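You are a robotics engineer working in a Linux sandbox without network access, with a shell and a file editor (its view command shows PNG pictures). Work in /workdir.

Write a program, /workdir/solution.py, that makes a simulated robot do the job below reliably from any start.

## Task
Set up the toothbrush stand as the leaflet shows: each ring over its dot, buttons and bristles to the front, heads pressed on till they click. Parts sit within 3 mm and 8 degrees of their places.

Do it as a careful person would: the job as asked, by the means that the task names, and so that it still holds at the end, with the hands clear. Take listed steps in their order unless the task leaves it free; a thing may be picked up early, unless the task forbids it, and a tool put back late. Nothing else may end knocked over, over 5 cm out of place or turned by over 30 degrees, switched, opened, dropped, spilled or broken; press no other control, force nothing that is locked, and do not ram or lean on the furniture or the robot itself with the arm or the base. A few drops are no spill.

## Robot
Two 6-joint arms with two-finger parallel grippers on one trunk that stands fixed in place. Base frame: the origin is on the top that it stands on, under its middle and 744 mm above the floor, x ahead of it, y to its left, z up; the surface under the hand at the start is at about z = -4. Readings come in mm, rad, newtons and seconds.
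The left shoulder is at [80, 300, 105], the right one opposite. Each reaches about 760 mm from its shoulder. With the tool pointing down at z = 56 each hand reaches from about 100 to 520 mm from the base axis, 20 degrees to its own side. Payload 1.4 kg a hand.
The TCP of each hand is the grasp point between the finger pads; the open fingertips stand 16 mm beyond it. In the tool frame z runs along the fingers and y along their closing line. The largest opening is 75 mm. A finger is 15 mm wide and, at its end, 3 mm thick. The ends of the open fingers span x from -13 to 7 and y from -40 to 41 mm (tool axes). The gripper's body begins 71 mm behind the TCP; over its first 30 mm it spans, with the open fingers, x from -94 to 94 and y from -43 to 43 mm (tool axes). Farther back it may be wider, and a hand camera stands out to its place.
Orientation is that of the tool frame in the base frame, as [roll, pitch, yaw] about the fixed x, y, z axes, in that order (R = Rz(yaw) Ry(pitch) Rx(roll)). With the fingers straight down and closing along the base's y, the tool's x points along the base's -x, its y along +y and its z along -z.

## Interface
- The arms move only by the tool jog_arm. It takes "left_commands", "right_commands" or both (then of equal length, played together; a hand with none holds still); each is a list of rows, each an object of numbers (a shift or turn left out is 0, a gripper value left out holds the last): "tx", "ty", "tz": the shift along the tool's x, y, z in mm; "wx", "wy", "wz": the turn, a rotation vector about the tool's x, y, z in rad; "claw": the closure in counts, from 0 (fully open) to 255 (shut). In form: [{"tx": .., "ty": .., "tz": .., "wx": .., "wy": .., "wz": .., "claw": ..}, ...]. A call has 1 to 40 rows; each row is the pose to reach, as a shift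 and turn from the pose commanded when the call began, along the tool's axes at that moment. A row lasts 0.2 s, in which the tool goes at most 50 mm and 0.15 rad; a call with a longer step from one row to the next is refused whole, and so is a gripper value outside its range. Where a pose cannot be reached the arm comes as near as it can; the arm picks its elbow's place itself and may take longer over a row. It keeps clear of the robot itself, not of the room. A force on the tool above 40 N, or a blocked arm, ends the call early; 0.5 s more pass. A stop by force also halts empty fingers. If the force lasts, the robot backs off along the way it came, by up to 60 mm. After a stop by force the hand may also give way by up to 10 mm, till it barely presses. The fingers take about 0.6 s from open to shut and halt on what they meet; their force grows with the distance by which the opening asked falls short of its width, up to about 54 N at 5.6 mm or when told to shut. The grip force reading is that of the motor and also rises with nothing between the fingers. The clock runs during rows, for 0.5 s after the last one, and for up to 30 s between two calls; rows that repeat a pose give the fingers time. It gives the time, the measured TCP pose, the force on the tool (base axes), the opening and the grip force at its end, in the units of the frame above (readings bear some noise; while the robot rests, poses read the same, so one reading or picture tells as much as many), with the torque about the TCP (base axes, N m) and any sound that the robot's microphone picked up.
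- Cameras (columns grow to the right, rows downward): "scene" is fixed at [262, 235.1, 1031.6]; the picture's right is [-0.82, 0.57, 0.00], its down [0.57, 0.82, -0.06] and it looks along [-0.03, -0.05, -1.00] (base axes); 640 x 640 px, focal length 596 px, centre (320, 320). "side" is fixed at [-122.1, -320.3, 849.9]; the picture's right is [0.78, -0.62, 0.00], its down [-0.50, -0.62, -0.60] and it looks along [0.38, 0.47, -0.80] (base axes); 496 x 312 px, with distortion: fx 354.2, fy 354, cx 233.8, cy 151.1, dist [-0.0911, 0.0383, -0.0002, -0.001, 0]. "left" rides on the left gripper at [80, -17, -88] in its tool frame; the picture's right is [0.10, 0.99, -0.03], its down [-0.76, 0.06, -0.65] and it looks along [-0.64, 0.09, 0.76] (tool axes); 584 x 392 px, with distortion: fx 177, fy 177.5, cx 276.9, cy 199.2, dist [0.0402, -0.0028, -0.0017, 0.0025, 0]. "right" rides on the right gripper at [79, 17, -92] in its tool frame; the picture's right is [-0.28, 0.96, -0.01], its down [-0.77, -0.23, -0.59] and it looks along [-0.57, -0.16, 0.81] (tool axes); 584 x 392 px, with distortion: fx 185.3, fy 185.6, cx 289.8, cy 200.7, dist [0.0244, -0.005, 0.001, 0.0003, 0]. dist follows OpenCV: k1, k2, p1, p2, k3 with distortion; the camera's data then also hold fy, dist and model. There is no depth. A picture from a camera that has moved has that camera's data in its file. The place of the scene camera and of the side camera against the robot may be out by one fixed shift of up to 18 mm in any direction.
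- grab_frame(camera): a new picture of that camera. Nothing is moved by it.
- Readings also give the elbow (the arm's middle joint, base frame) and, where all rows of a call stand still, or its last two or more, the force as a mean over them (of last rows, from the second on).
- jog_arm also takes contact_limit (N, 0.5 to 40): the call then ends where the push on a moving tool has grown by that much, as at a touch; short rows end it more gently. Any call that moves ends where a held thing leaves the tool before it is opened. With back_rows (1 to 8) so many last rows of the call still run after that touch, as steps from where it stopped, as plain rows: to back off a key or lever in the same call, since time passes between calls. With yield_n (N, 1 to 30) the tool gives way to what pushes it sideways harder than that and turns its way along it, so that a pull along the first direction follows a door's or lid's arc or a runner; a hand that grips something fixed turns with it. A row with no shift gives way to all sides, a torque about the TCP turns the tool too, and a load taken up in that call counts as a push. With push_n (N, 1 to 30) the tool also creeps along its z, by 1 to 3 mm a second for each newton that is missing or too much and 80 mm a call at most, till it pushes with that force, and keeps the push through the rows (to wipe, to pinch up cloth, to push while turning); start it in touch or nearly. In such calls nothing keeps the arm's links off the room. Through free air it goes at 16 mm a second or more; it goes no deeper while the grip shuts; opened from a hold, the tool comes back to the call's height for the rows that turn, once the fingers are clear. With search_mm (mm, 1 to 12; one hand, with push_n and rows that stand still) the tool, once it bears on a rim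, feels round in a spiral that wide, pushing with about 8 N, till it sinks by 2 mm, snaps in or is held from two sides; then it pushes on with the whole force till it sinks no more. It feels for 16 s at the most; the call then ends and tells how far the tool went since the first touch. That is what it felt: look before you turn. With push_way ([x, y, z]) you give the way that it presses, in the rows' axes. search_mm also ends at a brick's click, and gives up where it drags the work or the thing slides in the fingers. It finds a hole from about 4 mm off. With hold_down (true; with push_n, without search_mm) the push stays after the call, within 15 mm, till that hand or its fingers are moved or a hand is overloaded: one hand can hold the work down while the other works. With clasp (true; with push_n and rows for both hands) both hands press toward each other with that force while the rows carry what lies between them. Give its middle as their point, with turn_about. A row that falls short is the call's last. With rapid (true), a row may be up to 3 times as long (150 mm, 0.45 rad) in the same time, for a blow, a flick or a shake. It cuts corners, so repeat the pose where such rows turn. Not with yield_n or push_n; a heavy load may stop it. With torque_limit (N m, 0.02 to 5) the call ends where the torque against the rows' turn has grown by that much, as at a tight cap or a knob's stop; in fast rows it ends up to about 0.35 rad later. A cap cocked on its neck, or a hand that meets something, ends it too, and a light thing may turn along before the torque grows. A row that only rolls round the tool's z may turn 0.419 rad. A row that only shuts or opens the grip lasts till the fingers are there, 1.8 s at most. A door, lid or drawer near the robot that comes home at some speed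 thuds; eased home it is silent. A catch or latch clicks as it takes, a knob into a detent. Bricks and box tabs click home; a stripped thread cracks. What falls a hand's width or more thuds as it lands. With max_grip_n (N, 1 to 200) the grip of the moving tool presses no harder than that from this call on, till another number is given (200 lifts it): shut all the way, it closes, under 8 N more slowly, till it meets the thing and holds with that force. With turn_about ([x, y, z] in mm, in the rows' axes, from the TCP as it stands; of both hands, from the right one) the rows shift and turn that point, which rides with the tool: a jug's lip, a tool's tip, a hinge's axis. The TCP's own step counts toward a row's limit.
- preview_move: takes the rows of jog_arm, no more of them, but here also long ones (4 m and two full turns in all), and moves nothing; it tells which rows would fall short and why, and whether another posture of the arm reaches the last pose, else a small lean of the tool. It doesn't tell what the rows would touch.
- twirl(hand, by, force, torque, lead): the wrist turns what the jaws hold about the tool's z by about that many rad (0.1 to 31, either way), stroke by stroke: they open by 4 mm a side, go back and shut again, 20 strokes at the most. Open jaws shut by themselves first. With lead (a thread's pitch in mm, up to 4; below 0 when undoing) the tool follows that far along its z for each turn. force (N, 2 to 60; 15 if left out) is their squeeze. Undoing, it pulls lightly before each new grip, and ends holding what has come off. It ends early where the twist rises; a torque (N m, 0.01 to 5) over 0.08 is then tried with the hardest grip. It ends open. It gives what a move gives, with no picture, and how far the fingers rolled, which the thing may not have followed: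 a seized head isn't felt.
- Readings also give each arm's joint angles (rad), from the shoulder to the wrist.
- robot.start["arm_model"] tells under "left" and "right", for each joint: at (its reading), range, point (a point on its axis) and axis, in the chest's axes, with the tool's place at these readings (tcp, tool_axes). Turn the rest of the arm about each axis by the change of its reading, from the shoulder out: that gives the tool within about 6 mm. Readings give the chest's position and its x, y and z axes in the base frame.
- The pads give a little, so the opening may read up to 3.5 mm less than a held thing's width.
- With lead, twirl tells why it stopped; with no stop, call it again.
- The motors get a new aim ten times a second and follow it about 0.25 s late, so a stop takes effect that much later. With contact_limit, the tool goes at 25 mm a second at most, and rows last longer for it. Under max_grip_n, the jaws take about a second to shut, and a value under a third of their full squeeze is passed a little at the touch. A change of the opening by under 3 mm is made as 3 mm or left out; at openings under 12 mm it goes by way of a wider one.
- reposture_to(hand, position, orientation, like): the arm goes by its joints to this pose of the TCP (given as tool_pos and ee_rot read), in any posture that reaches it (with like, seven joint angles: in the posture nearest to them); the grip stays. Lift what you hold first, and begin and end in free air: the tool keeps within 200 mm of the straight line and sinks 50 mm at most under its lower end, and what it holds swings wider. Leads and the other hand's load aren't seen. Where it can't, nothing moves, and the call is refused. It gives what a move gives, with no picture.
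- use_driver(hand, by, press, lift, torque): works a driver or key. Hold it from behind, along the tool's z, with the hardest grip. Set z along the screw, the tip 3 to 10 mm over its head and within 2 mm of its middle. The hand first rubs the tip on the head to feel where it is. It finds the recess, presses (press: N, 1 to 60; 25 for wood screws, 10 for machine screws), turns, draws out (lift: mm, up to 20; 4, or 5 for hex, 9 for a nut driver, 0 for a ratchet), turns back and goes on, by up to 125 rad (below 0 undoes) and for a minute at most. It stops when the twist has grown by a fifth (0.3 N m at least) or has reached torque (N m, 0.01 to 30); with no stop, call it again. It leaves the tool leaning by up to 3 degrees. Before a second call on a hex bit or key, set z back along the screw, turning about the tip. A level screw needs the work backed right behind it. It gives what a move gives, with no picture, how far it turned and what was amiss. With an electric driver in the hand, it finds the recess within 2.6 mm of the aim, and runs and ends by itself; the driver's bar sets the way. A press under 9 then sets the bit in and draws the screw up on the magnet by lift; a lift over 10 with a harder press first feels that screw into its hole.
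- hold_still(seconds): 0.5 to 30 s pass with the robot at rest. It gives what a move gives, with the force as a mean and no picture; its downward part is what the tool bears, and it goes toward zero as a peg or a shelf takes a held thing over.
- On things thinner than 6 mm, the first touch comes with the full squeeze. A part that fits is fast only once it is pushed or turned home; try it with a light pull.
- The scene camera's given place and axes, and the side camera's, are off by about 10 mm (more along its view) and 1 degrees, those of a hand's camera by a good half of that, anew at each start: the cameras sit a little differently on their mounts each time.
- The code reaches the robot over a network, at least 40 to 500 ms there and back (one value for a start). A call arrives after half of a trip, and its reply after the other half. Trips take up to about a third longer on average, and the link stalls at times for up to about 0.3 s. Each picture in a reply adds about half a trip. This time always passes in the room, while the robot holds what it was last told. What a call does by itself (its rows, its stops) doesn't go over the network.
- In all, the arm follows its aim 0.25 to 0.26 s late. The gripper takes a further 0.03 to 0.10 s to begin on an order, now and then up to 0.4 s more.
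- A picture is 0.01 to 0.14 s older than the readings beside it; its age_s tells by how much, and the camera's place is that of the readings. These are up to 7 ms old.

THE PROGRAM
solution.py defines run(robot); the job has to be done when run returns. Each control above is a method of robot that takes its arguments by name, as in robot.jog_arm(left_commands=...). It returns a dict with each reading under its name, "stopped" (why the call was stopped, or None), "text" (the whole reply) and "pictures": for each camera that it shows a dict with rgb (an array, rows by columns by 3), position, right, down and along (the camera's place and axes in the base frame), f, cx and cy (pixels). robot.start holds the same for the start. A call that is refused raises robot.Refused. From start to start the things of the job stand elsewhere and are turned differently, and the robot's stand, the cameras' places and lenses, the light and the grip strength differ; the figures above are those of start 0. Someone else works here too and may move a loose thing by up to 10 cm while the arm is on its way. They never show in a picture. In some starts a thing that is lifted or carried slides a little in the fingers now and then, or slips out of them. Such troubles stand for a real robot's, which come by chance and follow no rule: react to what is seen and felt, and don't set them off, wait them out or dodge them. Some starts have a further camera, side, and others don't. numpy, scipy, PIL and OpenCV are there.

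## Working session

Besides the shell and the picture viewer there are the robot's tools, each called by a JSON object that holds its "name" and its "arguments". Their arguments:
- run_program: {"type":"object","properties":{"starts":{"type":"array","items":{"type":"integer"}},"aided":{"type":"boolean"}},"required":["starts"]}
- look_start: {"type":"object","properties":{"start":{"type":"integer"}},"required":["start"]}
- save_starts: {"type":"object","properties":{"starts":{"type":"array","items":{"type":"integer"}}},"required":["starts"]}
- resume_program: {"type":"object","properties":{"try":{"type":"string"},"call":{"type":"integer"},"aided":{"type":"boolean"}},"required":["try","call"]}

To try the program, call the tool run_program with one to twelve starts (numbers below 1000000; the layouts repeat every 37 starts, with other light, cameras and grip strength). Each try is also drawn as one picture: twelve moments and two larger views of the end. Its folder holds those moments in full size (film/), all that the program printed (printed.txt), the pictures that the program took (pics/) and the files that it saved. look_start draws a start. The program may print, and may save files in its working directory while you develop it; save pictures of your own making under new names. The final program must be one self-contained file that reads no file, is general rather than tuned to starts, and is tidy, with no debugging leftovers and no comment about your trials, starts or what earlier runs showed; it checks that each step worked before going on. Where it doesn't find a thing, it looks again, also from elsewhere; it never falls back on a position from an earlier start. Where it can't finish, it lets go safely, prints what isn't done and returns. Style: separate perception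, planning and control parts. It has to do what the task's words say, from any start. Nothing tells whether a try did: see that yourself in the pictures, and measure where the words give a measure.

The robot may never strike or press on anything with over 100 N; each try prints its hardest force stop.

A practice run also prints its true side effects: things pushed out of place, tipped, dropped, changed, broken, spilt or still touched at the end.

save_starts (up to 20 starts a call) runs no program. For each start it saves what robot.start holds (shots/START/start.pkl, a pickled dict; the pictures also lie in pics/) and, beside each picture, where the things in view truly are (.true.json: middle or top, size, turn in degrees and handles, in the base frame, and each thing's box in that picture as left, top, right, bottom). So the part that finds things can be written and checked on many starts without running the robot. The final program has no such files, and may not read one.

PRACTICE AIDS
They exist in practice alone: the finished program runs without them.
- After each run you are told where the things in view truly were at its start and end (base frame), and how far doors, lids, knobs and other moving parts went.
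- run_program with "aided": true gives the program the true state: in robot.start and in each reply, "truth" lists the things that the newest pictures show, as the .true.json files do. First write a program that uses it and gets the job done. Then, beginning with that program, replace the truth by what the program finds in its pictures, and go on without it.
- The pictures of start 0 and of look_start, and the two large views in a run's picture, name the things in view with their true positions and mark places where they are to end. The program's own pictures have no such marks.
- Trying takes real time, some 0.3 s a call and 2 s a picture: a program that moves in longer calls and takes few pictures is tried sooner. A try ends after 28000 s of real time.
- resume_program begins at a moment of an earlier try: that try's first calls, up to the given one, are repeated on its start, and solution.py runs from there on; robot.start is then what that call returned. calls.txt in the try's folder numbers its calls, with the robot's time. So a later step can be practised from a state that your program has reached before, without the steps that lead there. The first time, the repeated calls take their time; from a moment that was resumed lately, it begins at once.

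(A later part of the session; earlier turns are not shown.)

```bash
cd /workdir && cat src/00_base.py src/05_things.py src/30_plan.py src/32_grips.py
```

```text
"""Sets up the toothbrush stand: handles, rings, heads, covers and cups, in the leaflet's order.

Lengths are in mm and angles in rad. A pose is a 4x4 matrix in the base frame.
"""
import contextlib
import copy
import functools
import itertools
import re
from dataclasses import dataclass, replace

import cv2
import numpy as np
from scipy import ndimage, stats
from scipy.linalg import block_diag
from scipy.sparse import coo_matrix
from scipy.sparse.csgraph import connected_components, dijkstra
from scipy.spatial import ConvexHull
from scipy.spatial.transform import Rotation

HANDS = ("left", "right")
UP = np.array([0.0, 0.0, 1.0])
CHANCE = np.random.default_rng(0)


class Trouble(Exception):
    """A step did not work out."""


# ======================================================================================
# Geometry
# ======================================================================================

def axis_turn(axis, angle):
    """Rotation matrices about a coordinate axis; the angle may be an array."""
    angle = np.asarray(angle, float)
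    i, j = (axis + 1) % 3, (axis + 2) % 3
    out = np.zeros(angle.shape + (3, 3))
    out[..., axis, axis] = 1
    out[..., i, i] = out[..., j, j] = np.cos(angle)
    out[..., j, i] = np.sin(angle)
    out[..., i, j] = -np.sin(angle)
    return out


def rot_x(angle):
    return axis_turn(0, angle)


def rot_y(angle):
    return axis_turn(1, angle)


def rot_z(angle):
    return axis_turn(2, angle)


def rot_exp(vector):
    return Rotation.from_rotvec(np.array(vector, float)).as_matrix()


def rot_log(matrix):
    return Rotation.from_matrix(matrix).as_rotvec()


def make_pose(rotation=np.eye(3), position=(0, 0, 0)):
    rotation, position = np.asarray(rotation), np.asarray(position, float)
    out = np.zeros(np.broadcast_shapes(rotation.shape[:-2], position.shape[:-1]) + (4, 4))
    out[..., :3, :3], out[..., :3, 3], out[..., 3, 3] = rotation, position, 1
    return out


def invert(pose):
    return np.linalg.inv(pose)


def apply(pose, points):
    return np.asarray(points, float) @ pose[:3, :3].T + pose[:3, 3]


def apply_all(poses, points):
    """A cloud of points under each of several poses."""
    return np.float32(points) @ np.float32(poses[:, :3, :3]).swapaxes(1, 2) + np.float32(poses[:, None, :3, 3])


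def unapply(pose, points):
    return (np.asarray(points, float) - pose[:3, 3]) @ pose[:3, :3]


def shifted(pose, shift):
    return make_pose(pose[..., :3, :3], pose[..., :3, 3] + shift)


def turned_about(point, vector):
    """The motion that turns by a rotation vector about a point."""
    rotation = rot_exp(vector)
    return make_pose(rotation, point - rotation @ point)


def blend(first, second, shares):
    """Poses on the straight way between two poses."""
    shares = np.asarray(shares, float)[:, None]
    turn = rot_log(first[:3, :3].T @ second[:3, :3])
    return make_pose(first[:3, :3] @ rot_exp(shares * turn),
                     first[:3, 3] + shares * (second[:3, 3] - first[:3, 3]))


def norm(vectors):
    return np.linalg.norm(vectors, axis=-1)


def unit(vectors):
    return vectors / np.maximum(norm(vectors), 1e-9)[..., None]


def wrap(angle):
    return (angle + np.pi) % (2 * np.pi) - np.pi


def heading(vector):
    return np.arctan2(vector[..., 1], vector[..., 0])


def swing(source, target):
    """The shortest rotation vector that takes one direction to another."""
    cross = np.cross(source, target)
    return unit(cross) * np.arctan2(norm(cross), np.dot(source, target))


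def circle(radius, height, angles):
    return np.stack(np.broadcast_arrays(radius * np.cos(angles), radius * np.sin(angles), height), -1)


def around(count):
    return (np.arange(count) + 0.5) * 2 * np.pi / count


class Kinematics:
    """One arm as its motors see it: base yaw, three pitch joints, wrist yaw and roll."""

    LINK_MASSES = (1.5, 1.0, 0.5, 1.0)

    def __init__(self, start, hand):
        model = start["arm_model"][hand]
        chest = np.array(start["chest position"])
        points, at = np.array(model["point"]) + chest, model["at"]
        forearm = points[4] - points[3]
        side_axis = np.array(model["axis"][5])
        wrist = points[5] + side_axis * ((points[6] - points[5]) @ side_axis)
        self.base = np.array([points[0, 0], points[0, 1], points[1, 2]])
        self.lengths = (norm((points[1] - points[0])[:2]), norm(points[3] - points[1]),
                        norm(forearm), norm(wrist - points[4]))
        self.bend = at[1] + at[3] - np.arctan2(norm(forearm[:2]), forearm[2])
        self.tip = np.array(model["tool_axes"]) @ (np.array(model["tcp"]) + chest - wrist)
        ranges = np.array(model["range"])
        self.limits = np.array([sorted(ranges[0] * np.sign(model["axis"][0][2])), ranges[1],
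                                np.minimum(ranges[3], 2.92), ranges[4], ranges[5] - np.pi / 2, ranges[6]])

    def frames(self, q):
        """A point on each joint's axis, the axes and the tool's pose."""
        q = np.moveaxis(np.asarray(q, float), -1, 0)
        yaw = rot_z(q[0])
        shoulder = self.base + yaw[..., 0] * self.lengths[0]
        elbow = shoulder + (yaw @ rot_y(q[1]))[..., 2] * self.lengths[1]
        knuckle = elbow + (yaw @ rot_y(q[1] + q[2] - self.bend))[..., 2] * self.lengths[2]
        pitch = yaw @ rot_y(q[1] + q[2] + q[3])
        wrist = knuckle + pitch[..., 2] * self.lengths[3]
        tool = pitch @ rot_x(q[4]) @ rot_z(q[5])
        points = np.stack([np.broadcast_to(self.base, wrist.shape), shoulder, elbow, knuckle, wrist, wrist], -2)
        axes = np.stack([yaw[..., 2], yaw[..., 1], yaw[..., 1], yaw[..., 1], pitch[..., 0], tool[..., 2]], -2)
        return points, axes, make_pose(tool, wrist + tool @ self.tip)

    def pose(self, q):
        return self.frames(q)[2]

    def solve(self, pose):
        """Joint angles for tool poses; NaN where they are out of reach."""
        offset, upper, fore, link = self.lengths
        wrist = pose[..., :3, 3] - pose[..., :3, :3] @ self.tip - self.base
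        yaw = heading(wrist)
        local = rot_z(-yaw) @ pose[..., :3, :3]
        side = -np.arcsin(np.clip(local[..., 1, 2], -1, 1))
        pitch = np.arctan2(local[..., 0, 2], local[..., 2, 2]) % (2 * np.pi)
        roll = heading((rot_x(-side) @ rot_y(-pitch) @ local)[..., 0])
        out = norm(wrist[..., :2]) - offset - link * np.sin(pitch)
        up = wrist[..., 2] - link * np.cos(pitch)
        cosine = (out ** 2 + up ** 2 - upper ** 2 - fore ** 2) / (2 * upper * fore)
        fold = np.arccos(np.where(abs(cosine) < 1, cosine, np.nan))
        lift = np.arctan2(out, up) - np.arctan2(fore * np.sin(fold), upper + fore * cosine)
        return np.stack([yaw, lift, fold + self.bend, pitch - lift - fold - self.bend, side, roll], -1)

    def slack(self, q):
        """How far postures are from a joint limit, from full stretch, and from the wrist being over the foot."""
        room = np.minimum(q - self.limits[:, 0], self.limits[:, 1] - q).min(-1)
        out = self.lengths[0] + np.sin(np.cumsum(q[..., 1:4], -1) - [0, self.bend, 0]) @ self.lengths[1:]
        return np.nan_to_num(np.min([room, q[..., 2] - self.bend - 0.25, (out - 35) / 200], 0), nan=-1.0)

    def gravity(self, q):
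        """Rough torques of the arm's own weight on its joints, in N m."""
        points, axes, tool = self.frames(q)
        centres = [(points[1] + points[2]) / 2, (points[2] + points[3]) / 2,
                   (points[3] + 3 * points[4]) / 4, points[4] + tool[:3, :3] @ [6, 0, 52]]
        torques = np.zeros(6)
        for last, mass, centre in zip((2, 3, 4, 6), self.LINK_MASSES, centres):
            moments = np.cross(centre - points[:last], -9.81e-3 * mass * UP)
            torques[:last] += (axes[:last] * moments).sum(1)
        return torques


# ======================================================================================
# The things of the job, at their nominal size
# ======================================================================================

class Shape:
    """A rigid thing, as creases that can show as edges and as a stack of thin discs.

    A crease is a point, a tangent and the normals of the two faces that meet there.
    A disc is a centre, an axis, a radius, the slope of its rim and half its thickness.
    """

    def __init__(self, scale):
        self.scale = scale
        self.creases = np.zeros((0, 4, 3))
        self.marks = np.zeros((0, 4, 3))
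        self.discs = np.zeros((0, 9))

    def middle(self):
        return UP * self.creases[:, 0, 2].max() / 2

    def bulk(self):
        """The point of the axis around which most of the thing lies."""
        return UP * np.average(self.discs[:, 2], weights=self.discs[:, 6] ** 2 * self.discs[:, 8])

    def add_wall(self, profile, centres, angles, pose=np.eye(4)):
        """Adds the creases of a profile of (radius, height) that is swept around some centres."""
        profile = self.scale * np.array(profile, float)
        steps = np.diff(np.vstack([profile[0] * [0, 1], profile, profile[-1] * [0, 1]]), axis=0)
        normals = unit(steps[:, ::-1] * [1, -1])
        for corner, below, above in zip(profile, normals, normals[1:]):
            rows = np.stack([self.scale * centres + circle(*corner, angles), circle(1, 0, angles + np.pi / 2),
                             circle(*below, angles), circle(*above, angles)], 1) @ pose[:3, :3].T
            rows[:, 0] += pose[:3, 3]
            self.creases = np.vstack([self.creases, rows])

    def add_round(self, profile, rotation=np.eye(3), position=(0, 0, 0)):
        pose = make_pose(rotation, self.scale * np.array(position))
        self.add_wall(profile, 0, around(int(10 + 2 * max(radius for radius, _ in profile))), pose)
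        for low, high in itertools.pairwise(self.scale * np.array(profile, float)):
            count = int(np.ceil((high[1] - low[1]) / 2.5))
            for share in (np.arange(count) + 0.5) / max(count, 1):
                radius, height = low + share * (high - low)
                disc = np.r_[apply(pose, height * UP), pose[:3, 2], radius, np.divide(*(high - low)),
                             (high[1] - low[1]) / count / 2]
                self.discs = np.vstack([self.discs, disc])

    def add_mark(self, points, tangents, normals):
        """Adds the border of a painted patch."""
        rows = np.stack(np.broadcast_arrays(self.scale * points, tangents, 0 * points, normals), 1)
        self.marks = np.vstack([self.marks, rows])

    def outline(self, eye, marks=True):
        """Points of the edges that an eye can see, each with the direction out of the thing."""
        creases = np.vstack([self.creases, self.marks]) if marks else self.creases
        sight = eye - creases[:, 0]
        first, second = ((creases[:, 2:] * sight[:, None]).sum(2) > 0.02 * norm(sight)[:, None]).T
        outward = unit(np.cross(creases[:, 1], sight)) * np.where(second, 1, -1)[:, None]
        points, directions = [creases[first != second, 0]], [outward[first != second]]
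        centres, axes, radii, slopes, _ = np.hsplit(self.discs, [3, 6, 7, 8])
        rise = ((eye - centres) * axes).sum(1, keepdims=True)
        level = eye - centres - rise * axes
        cosine = (radii + slopes * rise) / np.maximum(norm(level), 1e-6)[:, None]
        grazed = abs(cosine[:, 0]) < 1
        for side in (-1, 1):
            radial = cosine * unit(level) + side * np.sqrt(abs(1 - cosine ** 2)) * np.cross(axes, unit(level))
            points.append((centres + radii * radial)[grazed])
            directions.append(unit(radial - slopes * axes)[grazed])
        points, directions = np.vstack(points), np.vstack(directions)
        seen = ~self.hides(eye, points + 0.6 * directions, 0.0, behind=not marks)
        return points[seen], directions[seen]

    def hides(self, eye, points, margin, behind=False):
        """Which lines of sight pass through the thing, before their points or also behind them."""
        centres, axes, (radii, slopes, halves) = self.discs[:, :3] - eye, self.discs[:, 3:6], self.discs[:, 6:].T
        rays = unit(points - eye)
        climb, height, ahead = rays @ axes.T + 1e-9, (centres * axes).sum(1), rays @ centres.T
        nearest = (ahead - climb * height) / np.maximum(1 - climb ** 2, 1e-9)
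        nearest = np.clip(nearest, height / climb - halves / abs(climb), height / climb + halves / abs(climb))
        radial = nearest ** 2 - 2 * nearest * ahead + (centres ** 2).sum(1) - (nearest * climb - height) ** 2
        inside = radial < (radii + slopes * (nearest * climb - height) + margin) ** 2
        return (inside & (nearest > 0) & (behind | (nearest < norm(points - eye)[:, None]))).any(1)

    def rims(self, count=12):
        """Points around each disc."""
        centres, axes, radii = self.discs[:, None, :3], self.discs[:, None, 3:6], self.discs[:, None, 6:7]
        sideways, angles = np.array([0.0, 1.0, 0.0]), around(count)[:, None]
        return centres + radii * (np.cos(angles) * sideways + np.sin(angles) * np.cross(axes, sideways))


@dataclass(frozen=True)
class Kind:
    """A sort of part. Its frame has its origin under its foot, z up and x to its front."""
    name: str
    profile: tuple
    plainest: float
    keyed: bool = False
    taper: float = 0.0

    @property
    def radius(self):
        return max(radius for radius, _ in self.profile)


HANDLE = Kind("handle", ((12.0, 0), (13.6, 2), (13.6, 98), (11.0, 125), (4.3, 125), (4.3, 142), (1.3, 147),
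                         (1.3, 153.5)), 110, keyed=True)
RING = Kind("ring", ((9.3, 0), (10.4, 1.2), (10.4, 7.8), (9.3, 9)), 8)
HEAD = Kind("head", ((7.7, 0), (7.4, 22), (3.5, 47), (3.3, 62)), 66, keyed=True)
COVER = Kind("cover", ((11.6, 0), (11.6, 26.8), (11.0, 27.8)), 26)
CUP = Kind("cup", ((21.6, 0), (27.1, 77.5)), 60, taper=0.071)
BRUSH, BRUSH_HEIGHT = ((5.0, -4), (6.3, -3), (6.3, 2.1), (5.6, 2.1), (5.6, 8.8)), 67.5
CIRCLE_MARKS = {RING: ((5.1, 9, 1), (5.1, 0, -1)), COVER: ((11.5, 27.3, 1), (11.5, 27.3, -1)), CUP: ((24.9, 77.5, 1),)}
PANEL_HEIGHTS, PANEL_ANGLE = (36, 103), 0.645

PLATE, PLATE_CORNER, PLATE_TOP = ((28, 0), (28, 15), (26, 18)), (22, 134), 18
DOTS, DOT_RADIUS = np.array([(30, 56 * k, PLATE_TOP) for k in (-1, 0, 1)]), 10.3
SOCKETS, SOCKET_SIZE = np.array([(-11.4, 56 * k, PLATE_TOP) for k in (-1, 0, 1)]), (18.5, 22)
CUP_SEATS, CUP_SEAT_SIZE = np.array([(0, 126 * k, PLATE_TOP) for k in (-1, 1)]), (27.5, 8)
PEGS_FROM_BOARD_CORNER, PEG_SIZE = np.array([(-57 - 75 * k, -45, 0) for k in range(3)]), (4.5, 10)


@functools.cache
def part_shape(kind, scale):
    shape = Shape(scale)
    shape.add_round(kind.profile)
    if kind is HEAD:
        shape.add_round(BRUSH, rot_y(np.pi / 2), BRUSH_HEIGHT * UP)
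    for radius, height, facing in CIRCLE_MARKS.get(kind, ()):
        angles = around(int(10 + 2 * radius))
        shape.add_mark(circle(radius, height, angles), circle(facing, 0, angles + np.pi / 2), facing * UP)
    if kind is HANDLE:
< truncated lines 342-539 >
        The liking gives costs for offsets from the target to the camera. The hand keeps above a lowest height.
        """
        count, pick = 5000, CHANCE.uniform
        rotations = (rot_z(heading(target - self.kinematics.base) + pick(-0.7, 0.7, count))
                     @ rot_y(np.pi - pick(-0.5, 1.3, count)) @ rot_x(pick(-0.9, 0.9, count)) @ rot_z(pick(-1.9, 1.9, count)))
        distances = np.exp(pick(np.log(65), np.log(420), count))
        spots = lens.eye + lens.rays(pick(0.12, 0.88, (count, 2)) * lens.size) * distances[:, None]
        ball = size * np.vstack([np.eye(3), -np.eye(3), np.zeros(3)])
        framed = lens.shows(lens.project(spots[:, None] + ball), 8).all(1)
        tools = make_pose(rotations, target - np.einsum("nij,nj->ni", rotations, spots))
        joints = self.calibration.joints_for(tools)
        offsets = (tools @ lens.pose)[:, :3, 3] - target
        off_centre = norm((lens.project(spots) - lens.centre) / lens.focal)
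        costs = liking(offsets) + self.travel(joints, here) / 1500 + 0.25 * off_centre ** 2
        at_home = (tools[:, 2, 3] > lowest + 10) & (tools[:, 0, 3] < 530)
        order = np.flatnonzero(framed & at_home & (self.calibration.slack(joints) > 0.08))
        order = order[np.argsort(costs[order])][:400]
        steps = np.linspace((1.5 * size + 10) / distances[order], 1, 40, axis=1)
        margins, heights, gaps = self.room(joints[order])
        in_sight = self.terrain.room(target + steps[..., None] * offsets[order, None])[0] > 0
        good = (margins >= 16) & (heights > lowest) & (gaps > 10) & in_sight
        return (costs[order[good][0]], joints[order[good][0]]) if good.any() else (np.inf, None)


# ======================================================================================
# Planning: grips, and the places of the parts
# ======================================================================================

@dataclass(frozen=True)
class Handling:
    """How a kind of part is handled.

    Each hold is a height on the part's axis, and how far beyond the TCP that point lies. The part is lifted
    straight off the floor, and sinks by the plunge into its seat, which it enters a little toward the front.
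    Once it is lower than the catch, it may be let go.
    """
    holds: tuple
    squeeze: float
    lean: float
    lift: float
    plunge: float
    catch: float
    entry: float = 0.0


HANDLINGS = {HANDLE: Handling(((76, 6), (55, 8), (65, 14)), squeeze=35, lean=0.4, lift=30, plunge=22, catch=15),
             RING: Handling(((4.5, 13.5),), squeeze=22, lean=0.3, lift=15, plunge=29, catch=7),
             HEAD: Handling(((11, 10.5), (20, 10.5), (14, 14)), squeeze=200, lean=0.3, lift=25, plunge=20, catch=0),
             COVER: Handling(((19, 9), (14, 12), (15, 14.5)), squeeze=10, lean=0.4, lift=15, plunge=25, catch=12,
                             entry=1.4),
             CUP: Handling(((64, 0), (42, 8), (20, 10)), squeeze=15, lean=0.3, lift=15, plunge=8, catch=2)}
PLAYS = (14, 8)
LEANS, BEARINGS = np.radians(np.arange(-180, 180, 6)), np.radians(np.arange(0, 360, 7.5))
SPUN = np.add.outer(*[np.arange(len(BEARINGS))] * 2) % len(BEARINGS)
HOVER, SLIDE, SNAP_TRAVEL = 15.0, 30.0, 9.0


class Hold:
    """One way to hold a part: its width there, the opening to approach it with, and all grips.

    The grips are tool poses in the part's frame, by lean and bearing; the fingers close across its axis.
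    """

    def __init__(self, part, height, depth, play):
        scale, (radii, heights) = part.shape.scale, np.transpose(part.kind.profile)
        self.widths_above = 2 * scale * np.interp(height + np.arange(70) / scale, heights, radii)
        self.point, self.width = height * scale * UP, self.widths_above[0]
        self.opening = 2 * max(part.kind.radius * scale, 9.5) + play
        rotations = rot_z(BEARINGS) @ rot_y(np.pi - LEANS)[:, None]
        self.grips = make_pose(rotations, self.point - depth * rotations[..., 2])
        x, _, z = np.moveaxis(apply_all(invert(self.grips[:, 0]), part.shape.rims().reshape(-1, 3)), 2, 0)
        self.fits_hand = ~((z < -60) & ((x < 12) | (x > 55))).any(1, keepdims=True)

    def slides(self, shrinkage):
        """The ways by which the part may have slid down between the pads, if their gap has shrunk by so much."""
        return np.argmax(self.width - self.widths_above >= shrinkage - 0.3) + np.arange(-8, 17, 4)

    def squared(self, grip):
        """What a grip becomes as the pads close and centre the part between them."""
        grip = turned_about(self.point, swing(grip[:3, 1], grip[:3, 1] * [1, 1, 0])) @ grip
        return shifted(grip, unapply(grip, self.point)[1] * grip[:3, 1])


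@dataclass
class Transfer:
    """A plan to move a part: the hand, the tool's pose in the part's frame, and the pose that the part is left in."""
    cost: float
    hand: str
    hold: Hold
    grip: np.ndarray
    goal: np.ndarray
    to_seat: bool


class GripPlanner:
    """Plans how a part, held in one way, gets to its seat: at once, or by way of a rest on the floor.

    The shunned tool poses are those in which something went wrong before.
    """

    def __init__(self, part, hold, reaches, shunned):
        self.part, self.hold, self.reaches, self.shunned = part, hold, reaches, shunned

    def grip_costs(self, hand, pose, rise, accepts=None):
        """How awkward each grip is with the part in a pose, and lifted from there; infinite where it cannot be done.

        Where there are few others, grips close to the robot's body count too, if the robot accepts them.
        """
        reach, tools = self.reaches[hand], pose @ self.hold.grips
        joints, lifted = (reach.calibration.joints_for(shifted(tools, height * UP)) for height in (0, rise))
        slack, slant = reach.calibration.slack(np.array([joints, lifted])).min(0), abs(tools[..., 2, 1])
        able = (slack > 0.05) & (tools[..., 2, 2] < 0.3) & (slant < 0.45) & self.hold.fits_hand
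        able &= reach.travel(joints, lifted) < 40 + 4 * rise
        joints, lifted = joints[able], lifted[able]
        margins, heights, gaps = reach.room(joints)
        if pose is self.part.pose and not reach.terrain.scene.site.under_stand(pose[:3, 3]):
            margins = np.minimum(margins, 2 * replace(reach, opening=self.hold.width).room(joints)[0])
        costs = (np.where((margins > 0) & (heights > -0.8) & (gaps > -28), 12 / np.maximum(margins, 1) ** 1.5, np.inf)
                 + 0.4 * np.maximum(1.5 - heights, 0) + 0.07 * np.maximum(12 - gaps, 0) + 0.04 / slack[able]
                 + 3 * slant[able] + 0.4 * joints[:, 4] ** 4)
        tight = np.flatnonzero(np.isfinite(costs) & (gaps < 3))
        asked = 60 if accepts and np.isfinite(costs).sum() - len(tight) < 40 else 0
        for rank, k in enumerate(tight[np.argsort(costs[tight])]):
            if rank >= asked or not accepts(hand, [lifted[k], joints[k]]):
                costs[k] = np.inf
        out = np.full(able.shape, np.inf)
        out[able] = costs + (norm(pose[:2, 3] - reach.kinematics.base[:2]) / 530) ** 6
        for tool in self.shunned:
            out += 2.5 * np.exp(-(((tools - tool)[..., :3, :] / [0.6, 0.6, 0.6, 60]) ** 2).sum((-1, -2)))
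        return out

    def station(self, pose, rise, accepts=None):
        """Grip costs by hand, lean and bearing."""
        return np.array([self.grip_costs(hand, pose, rise, accepts) for hand in HANDS])

    @staticmethod
    def link(first, second):
        """The costs of going between two stations, by hand, lean, bearing and spin about the part's axis."""
        return first[..., None] + second[..., SPUN]

    def best(self, costs, pose, to_seat):
        hand, lean, bearing, spin = np.unravel_index(costs.argmin(), costs.shape)
        return Transfer(costs.min(), HANDS[hand], self.hold, self.hold.grips[lean, bearing],
                        pose @ make_pose(rot_z(BEARINGS[spin])), to_seat)

    def plans(self, seat, rises, accepts):
        """Plans with ever more rests on the way. Of each, only the first transfer is given."""
        part, spins = self.part, abs(wrap(BEARINGS))
        facing = {HANDLE: 1.8 + 0.8 * spins, HEAD: np.inf}.get(part.kind, 0.0)
        facing = np.where(spins > 0.01, facing, 0)
        start = self.station(part.pose, rises[0], accepts)
        if not np.isfinite(start).any():
            return
        end = self.station(seat, rises[1]) + 0.8 * abs(LEANS - HANDLINGS[part.kind].lean)[:, None]
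        if not (part.kind is HEAD and part.lying):
            yield self.best(self.link(start, end) + facing, seat, True)
        spots, uprights = free_spots(part, list(self.reaches.values())), []
        for turns in ([np.eye(3)], [lying_turn(part.kind, direction) for direction in around(6)]):
            plans = []
            for turn, spot in itertools.product(turns, spots):
                pose = resting_pose(part, turn, spot)
                rest = self.station(pose, HOVER)
                onward = 3 + self.link(end, rest).min((0, 1, 2))
                onward = (onward[SPUN] + facing).min(1) + (np.inf if part.kind is HEAD and len(turns) > 1 else 0)
                for other, cost in uprights:
                    onward = np.minimum(onward, 3 + self.link(rest, other).min() + cost)
                if len(turns) == 1:
                    uprights.append((rest, onward.min()))
                plans.append(self.best(self.link(start, rest) + onward, pose, False))
            yield from sorted(plans, key=lambda plan: plan.cost)[:1]


def free_spots(part, reaches):
    """A few spots of open floor for a part, which lie well for some arms."""
    terrain = reaches[0].terrain
    site, size = terrain.scene.site, max(part.shape.middle[2], part.kind.radius) + 5
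    spots = level_grid((140, -620), (470, 620), 15, 0).reshape(-1, 3)
    spots[:, 2], inside = site.floor(spots), site.inside_board(spots)
    spots = spots[(abs(inside) > size) & (inside > -130)]
    rings = [terrain.room(spots[:, None] + circle(radius, 3, around(24)))[0] >= 16
             for radius in np.r_[0, size / 2, size + np.arange(0, 90, 15)]]
    openness = np.logical_and.accumulate(rings).sum(0)
    ways = np.array([norm((spots - reach.kinematics.base)[:, :2]) for reach in reaches])
    costs = np.where(openness >= 3, abs(ways - 310).min(0) / 30 + ways.max(0) / 150 - openness, np.inf)
    chosen = []
    while len(chosen) < 5 and np.isfinite(costs).any():
        chosen.append(spots[costs.argmin()])
        costs[norm(spots - chosen[-1]) < 90] = np.inf
    return chosen


def free_stance(part, grip, reach):
    """A pose in which a held part can be stood on open floor, if there is one."""
    poses = np.array([make_pose(rot_z(BEARINGS), spot) for spot in free_spots(part, [reach])]).reshape(-1, 4, 4)
    if not len(poses):
        return None
    low, high = (reach.calibration.joints_for(shifted(poses @ grip, height * UP)) for height in (0, HOVER + SLIDE))
    ease = np.where(reach.clearance(low) > 2, reach.calibration.slack(np.array([low, high])).min(0), -1)
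    return poses[np.minimum(ease, 0.4).argmax()] if ease.max() > 0.05 else None


def lift_for(part, site):
    handling = HANDLINGS[part.kind]
    return handling.plunge + HOVER if site.under_stand(part.middle) else handling.lift


def plan_transfer(part, seat, reaches, accepts, shunned):
    """The best next move of a part toward its seat, if any. Other holds and less play are tried only at need."""
    handling, best = HANDLINGS[part.kind], None
    rises = lift_for(part, reaches["left"].terrain.scene.site), handling.plunge + HOVER
    for rank, (play, (height, depth)) in enumerate(itertools.product(PLAYS, handling.holds)):
        hold = Hold(part, height, depth, play)
        opened = {hand: replace(reach, opening=hold.opening) for hand, reach in reaches.items()}
        for plan in GripPlanner(part, hold, opened, shunned).plans(seat, rises, accepts):
            plan.cost += rank
            best = plan if plan.cost < (best.cost if best else np.inf) else best
            if plan.cost < 7:
                break
        if best and best.cost < 12:
            break
    return best


def standoff(reach, tool):
    """A posture from which the open hand can slide to a tool pose along a straight line."""
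    back = unit(tool[:3, 2] * [-1, -1, 0] + 0.01 * tool[:3, 0])
    outward = unit((tool[:3, 3] - reach.kinematics.base) * [1, 1, 0])
    best_cost, best = np.inf, None
    for direction in (-tool[:3, 2], UP, back + UP, back, UP + 0.5 * outward, UP + [0.6, 0, 0], 0.3 * UP + back,
                      UP - back, 0.3 * UP - back):
        distances = np.arange(0, 121, 6.0)
        joints = reach.calibration.joints_for(shifted(tool, distances[:, None] * unit(direction)))
        joints = joints[np.logical_and.accumulate(reach.calibration.slack(joints) > 0.005)]
        margins, heights, gaps = reach.room(joints)
        for k in range(4, len(joints)):
            cost = (distances[k] / 60 + 16 / max(min(margins[k], heights[k], 16), 0.1) + 0.1 * max(-gaps[k], 0)
                    + 20 * (margins[:k] < min(margins[0], 4)).any() + max(min(gaps[0], 0) - gaps[:k + 1].min(), 0))
            if cost < best_cost - 0.1:
                best_cost, best = cost, joints[k]
    if best is None:
        raise Trouble("there is no room to draw the hand back")
    return best


@dataclass(eq=False)
class Place:
    """Where a part belongs on the stand, and the places below it that must be filled first."""
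    kind: Kind
    colour: str
    side: str
    spot: np.ndarray
    below: tuple = ()
    done: bool = False
    tries: int = 0

    def __str__(self):
        return f"{self.colour} {self.kind.name} ({self.side})"

    def takes(self, part):
        return (part.kind, part.colour) == (self.kind, self.colour)

    def occupant(self, scene):
        """The part that was last known to be in this place or right over it."""
        seat = scene.site.spot(self.spot)
        return next((part for part in scene.parts if self.takes(part) and not part.lying
                     and norm(unapply(seat, part.pose[:3, 3]) / [12, 12, 50]) < 1), None)


STEPS = (HANDLE, RING, HEAD, COVER, CUP)


def leaflet_places(site, parts):
    """All places in the leaflet's order. Within a step, the one farthest from the loose parts comes first."""
    places = [Place(CUP, "mint", side, spot) for side, spot in zip(HANDS, CUP_SEATS)]
    for side, socket, dot in zip(("left", "middle", "right"), SOCKETS, site.dot_colours):
        column = ()
        for kind, colour, spot in ((HANDLE, "white", (0, 0, 0)), (RING, dot, (0, 0, 125)), (HEAD, "white", (0, 0, 134)),
                                   (COVER, "blue", (0.8, 0, 182))):
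            column += (Place(kind, colour, side, socket + spot, column),)
        places += column

    def rank(place):
        way = sum(norm(part.middle - site.spot(place.spot)[:3, 3]) for part in parts if part.kind is place.kind)
        return STEPS.index(place.kind), -way

    return sorted(places, key=rank)
```

```bash
cd /workdir && tail -38 src/05_things.py; cat src/30_plan.py | head -180
```

```text
PLATE, PLATE_CORNER, PLATE_TOP = ((28, 0), (28, 15), (26, 18)), (22, 134), 18
DOTS, DOT_RADIUS = np.array([(30, 56 * k, PLATE_TOP) for k in (-1, 0, 1)]), 10.3
SOCKETS, SOCKET_SIZE = np.array([(-11.4, 56 * k, PLATE_TOP) for k in (-1, 0, 1)]), (18.5, 22)
CUP_SEATS, CUP_SEAT_SIZE = np.array([(0, 126 * k, PLATE_TOP) for k in (-1, 1)]), (27.5, 8)
PEGS_FROM_BOARD_CORNER, PEG_SIZE = np.array([(-57 - 75 * k, -45, 0) for k in range(3)]), (4.5, 10)


@functools.cache
def part_shape(kind, scale):
    shape = Shape(scale)
    shape.add_round(kind.profile)
    if kind is HEAD:
        shape.add_round(BRUSH, rot_y(np.pi / 2), BRUSH_HEIGHT * UP)
    for radius, height, facing in CIRCLE_MARKS.get(kind, ()):
        angles = around(int(10 + 2 * radius))
        shape.add_mark(circle(radius, height, angles), circle(facing, 0, angles + np.pi / 2), facing * UP)
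    if kind is HANDLE:
        arc = np.linspace(-0.8, 0.8, 7) * PANEL_ANGLE
        for side, height in zip((-1, 1), PANEL_HEIGHTS):
            shape.add_mark(circle(kind.radius, np.linspace(*PANEL_HEIGHTS, 24)[1:-1], side * PANEL_ANGLE),
                           side * UP, circle(1, 0, side * PANEL_ANGLE))
            shape.add_mark(circle(kind.radius, height, arc), circle(-side, 0, arc + np.pi / 2), circle(1, 0, arc))
    return shape


@functools.cache
def stand_shape(scale):
    shape = Shape(scale)
    angles = around(32)
    signs = np.sign(circle(1, 0, angles))
    along = np.linspace(-0.97, 0.97, 40)
    centres = np.vstack([signs] + [np.c_[0 * along + side, along, 0 * along] for side in (1, -1)]
                        + [np.c_[along, 0 * along + side, 0 * along][::3] for side in (1, -1)])
    turns = np.r_[angles, np.repeat([0, np.pi], 40), np.repeat([np.pi / 2, -np.pi / 2], 14)]
    shape.add_wall(PLATE, centres * np.r_[PLATE_CORNER, 0], turns)
    for dot in DOTS:
        shape.add_mark(dot + circle(DOT_RADIUS, 0, angles), circle(1, 0, angles + np.pi / 2), UP)
    return shape


# ======================================================================================
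# Planning: free room, paths and viewpoints
# ======================================================================================

READY, ASIDE = np.array([0, -0.6, 1.7, 1.3, 0, 0]), np.array([1.3, -0.6, 1.7, 1.3, 0, 0])
MIRRORS = {"left": np.ones(6), "right": np.array([-1, 1, 1, 1, -1, -1])}
TOUR = np.array([(0, -0.1, 1.4, 1.3, 0, 0), (-0.4, -0.5, 1.7, 1.4, 0, 0), (-1, -0.2, 1.6, 1.3, -0.4, 0.6),
                 (-0.9, -0.3, 1.9, 1.3, -1, 1.7), (-0.4, -0.2, 1.7, 1.3, -0.6, 1.3), (-0.2, -0.4, 1.7, 1.3, -0.3, 0.9),
                 (0, -0.1, 1.45, 1.3, 0.6, 1.1), (0.2, -0.7, 1.9, 1.3, 0.9, 0.1), (-0.9, 0, 1.35, 1.2, 0, 0),
                 (-0.6, 0.2, 1.2, 1.3, 0.3, -0.8), (-0.2, -0.1, 1.7, 1.4, 0.9, -0.8), (0, -0.5, 1.95, 1.3, 0.7, -1.5),
                 (0.2, -0.2, 1.8, 1.3, 0.8, -1.8), (0.2, -0.3, 1.7, 1.3, 0.3, -0.9)])
SIDE_TOUR = np.array([(1.1, -0.6, 2.05, 1.3, 1, -1.7), (0.7, -0.1, 1.6, 1.3, 0.5, -0.8),
                      (1.5, -0.1, 1.7, 1.3, 0.7, -1.3), (1.2, -0.4, 1.7, 1.3, 0.2, -1)])


class Terrain:
    """The heights of all that stands around, grown by several margins."""

    STEP, LOW, HIGH = 2.0, np.array([-400, -1050]), np.array([900, 1050])
    MARGINS = np.array([0, 2, 4, 6, 8, 12, 16, 22])
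    TALL = 2000

    def __init__(self, scene):
        self.scene = scene
        site, ground = scene.site, level_grid(self.LOW, self.HIGH, self.STEP, 0)
        self.floor = np.float32(site.floor(ground))
        at_home = (abs(ground[..., 1]) < 440) & (ground[..., 0] < 440)
        walls = site.walled(ground) & ~at_home
        self.fixed = np.float32(np.where(walls, self.TALL, self.floor + site.unknown_heights(ground)))
        robot = [(circle(radius, 0, around(16)), top) for radius, top in ((58, 50), (36, 105), (30, self.TALL))]
        for foot in ((60, 300, 0), (60, -300, 0)):
            robot += [(foot + circle(1, 0, around(4)) * [57, 150, 0], 5), (foot + circle(40, 0, around(16)), 120)]
        self.fixed = np.maximum(self.fixed, self.paint(robot + scene.clutter))
        self.layers = None

    def paint(self, slabs):
        heights = np.full(self.floor.shape, -self.TALL, np.float32)
        for outline, top in sorted(slabs, key=lambda slab: slab[1]):
            cells = np.int32(16 * (outline[:, :2] - self.LOW) / self.STEP)[:, ::-1].copy()
            cv2.fillConvexPoly(heights, cv2.convexHull(cells), float(top), shift=4)
        return heights

    def with_things(self, parts, clouds=()):
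        """The terrain with the stand, some parts and some convex clouds of points on it."""
        site = self.scene.site
        clouds = list(clouds) + [apply(site.pose, site.shape.creases[:, 0] - 4 * UP)]
        for spots, size in ((SOCKETS, SOCKET_SIZE), (CUP_SEATS, CUP_SEAT_SIZE)):
            clouds += list(apply(site.pose, site.scale * (spots[:, None] + circle(*size, around(16)))))
        for part in parts:
            clouds += list(apply(part.pose, part.shape.rims()))
        terrain = copy.copy(self)
        heights = np.maximum(self.fixed, self.paint([(cloud, cloud[:, 2].max() + 1) for cloud in clouds]))
        layers = []
        for margin in range(2, self.MARGINS[-1] + 1, 2):
            brush = cv2.MORPH_RECT if margin % 4 == 0 else cv2.MORPH_CROSS
            heights = cv2.dilate(heights, cv2.getStructuringElement(brush, (3, 3)))
            if margin in self.MARGINS:
                layers.append(heights.ravel() + margin)
        terrain.layers = np.array(layers)
        return terrain

    def cells(self, points):
        index = np.clip(np.rint((points[..., :2] - np.float32(self.LOW)) / self.STEP).astype(np.int32),
                        0, np.int32(self.floor.shape) - 1)
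        return index[..., 0] * self.floor.shape[1] + index[..., 1]

    def buries(self, part):
        """Whether a part would lie largely inside something else."""
        axis = apply(part.pose, part.shape.discs[:, :3])
        return (axis[:, 2] < self.fixed.ravel()[self.cells(axis)]).mean() > 0.3

    def room(self, clouds):
        """For each cloud of points, the margin that it keeps from things and its height over the floor."""
        cells, heights = self.cells(clouds), clouds[..., 2]
        close = heights <= self.layers[-1][cells]
        passed = np.full(cells.shape, len(self.layers), np.int8)
        passed[close] = (heights[close] > self.layers[:, cells[close]]).sum(0)
        return self.MARGINS[passed.min(1)], (heights - self.floor.ravel()[cells]).min(1)


@dataclass
class Reach:
    """What one arm can do in a terrain, with a given opening and load. The load is a cloud in the tool's frame."""
    calibration: ArmCalibration
    shape: ArmShape
    terrain: Terrain
    opening: float
    load: np.ndarray = None

    LEVERS = np.array([380, 330, 330, 220, 170, 100])
    BODY_GAP = 17.0

    @property
    def kinematics(self):
        return self.calibration.kinematics

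    def room(self, joints):
        """For each posture: the margin from things, the height over the floor and the spare gap to the robot itself."""
        margins, heights, gaps = np.zeros((3, len(joints)))
        in_reach, joints = self.calibration.slack(joints) > 0, np.nan_to_num(joints)
        for first in range(0, len(joints), 200):
            batch = slice(first, first + 200)
            tools = self.calibration.tool_at(joints[batch])
            hand, links = self.shape.skin(joints[batch], tools, self.opening)
            motor = self.calibration.motor_joints(joints[batch])
            gaps[batch] = self.shape.gap_to_body(motor, unapply(tools[0], hand[0, ::5])) - self.BODY_GAP
            load = [] if self.load is None else [apply_all(tools, self.load)]
            margins[batch], heights[batch] = self.terrain.room(np.concatenate([hand, links] + load, 1))
        return np.array([np.where(in_reach, margins, -50), heights, gaps])

    def clearance(self, joints):
        return self.room(joints).min(0)

    def travel(self, first, second):
        return norm((first - second) * self.LEVERS)

    def detours(self, joints):
        """Postures above a posture, with the hand tipped outward as its height needs."""
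        tool, outward = self.calibration.tool_at(joints), circle(1, 0, joints[0])
        moves = list(itertools.product((40, 90, 150, 220), (0, 0.3, 0.6), (0, -70))) + [(20, 0, 50), (70, 0, 70)]
        poses = [shifted(turned_about(tool[:3, 3], tip * np.cross(outward, UP)) @ tool, rise * UP + out * outward)
                 for rise, tip, out in moves]
        return np.vstack([self.calibration.joints_for(np.array(poses)), np.r_[joints[0], READY[1:]]])

    def sidesteps(self, joints):
        """Postures all around a posture, and hardly higher."""
        steps = circle(np.array([[60], [140]]), 10, around(8)).reshape(-1, 3)
        return self.calibration.joints_for(shifted(self.calibration.tool_at(joints), steps))

    def edge_costs(self, nodes):
        """The costs of going between postures; a load is best carried low."""
        costs = self.travel(nodes[:, None], nodes) + 40
        if self.load is None:
            return costs
        heights = apply_all(self.calibration.tool_at(nodes), self.load)[..., 2].min(1).clip(0)
        return costs * (1 + (heights[:, None] + heights) / 120)

    def path(self, start, goal):
        """The cheapest chain of postures that keeps well clear; near its ends it may be as close as they are."""
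        if self.calibration.slack(goal) <= 0:
            raise Trouble("the goal is out of reach")
        scattered = CHANCE.uniform([0, -0.9, 0.8, 0.4, -0.8, -1.5], [1, 0.5, 2.2, 1.45, 0.8, 1.5], (30, 6))
        scattered[:, 0] = start[0] + scattered[:, 0] * (goal[0] - start[0])
        stops = np.vstack([*map(self.detours, (start, goal, (start + goal) / 2)), *map(self.sidesteps, (start, goal)),
                           scattered])
        stops = stops[self.calibration.slack(stops) > 0.04]
        ends = np.array([start, goal])
        least = self.room(ends) - [[3], [3], [1]]
        least[0] -= 10 * (least[0] <= -3)

        def is_clear(joints, gain):
            needed = (least[:, None] + gain * self.travel(joints[:, None], ends)).min(2)
            return (self.room(joints) >= np.minimum(needed, min(1, 5 * gain) * np.array([[22], [22], [10]]))).all(0)

        for gain in (0.2, 0.08, 0.03):
            nodes = np.vstack([ends, stops[is_clear(stops, gain)]])
            costs, checked = self.edge_costs(nodes), set()
            for _ in range(700):
                parents = dijkstra(costs, indices=1, return_predecessors=True)[1]
                if parents[0] < 0:
                    break
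                chain = [0]
                while chain[-1] != 1:
                    chain.append(parents[chain[-1]])
                for a, b in (pair for pair in itertools.pairwise(chain) if pair not in checked):
                    if not is_clear(np.linspace(nodes[a], nodes[b], int(costs[a, b] / 10)), gain).all():
                        costs[a, b] = costs[b, a] = np.inf
                        break
                    checked.add((a, b))
                else:
                    return nodes[chain[1:]]
        raise Trouble("there is no clear way for the arm")

    def viewpoint(self, lens, here, target, size, liking, lowest):
        """The best posture from which the camera sees a ball around a target, with its cost.

        The liking gives costs for offsets from the target to the camera. The hand keeps above a lowest height.
        """
```

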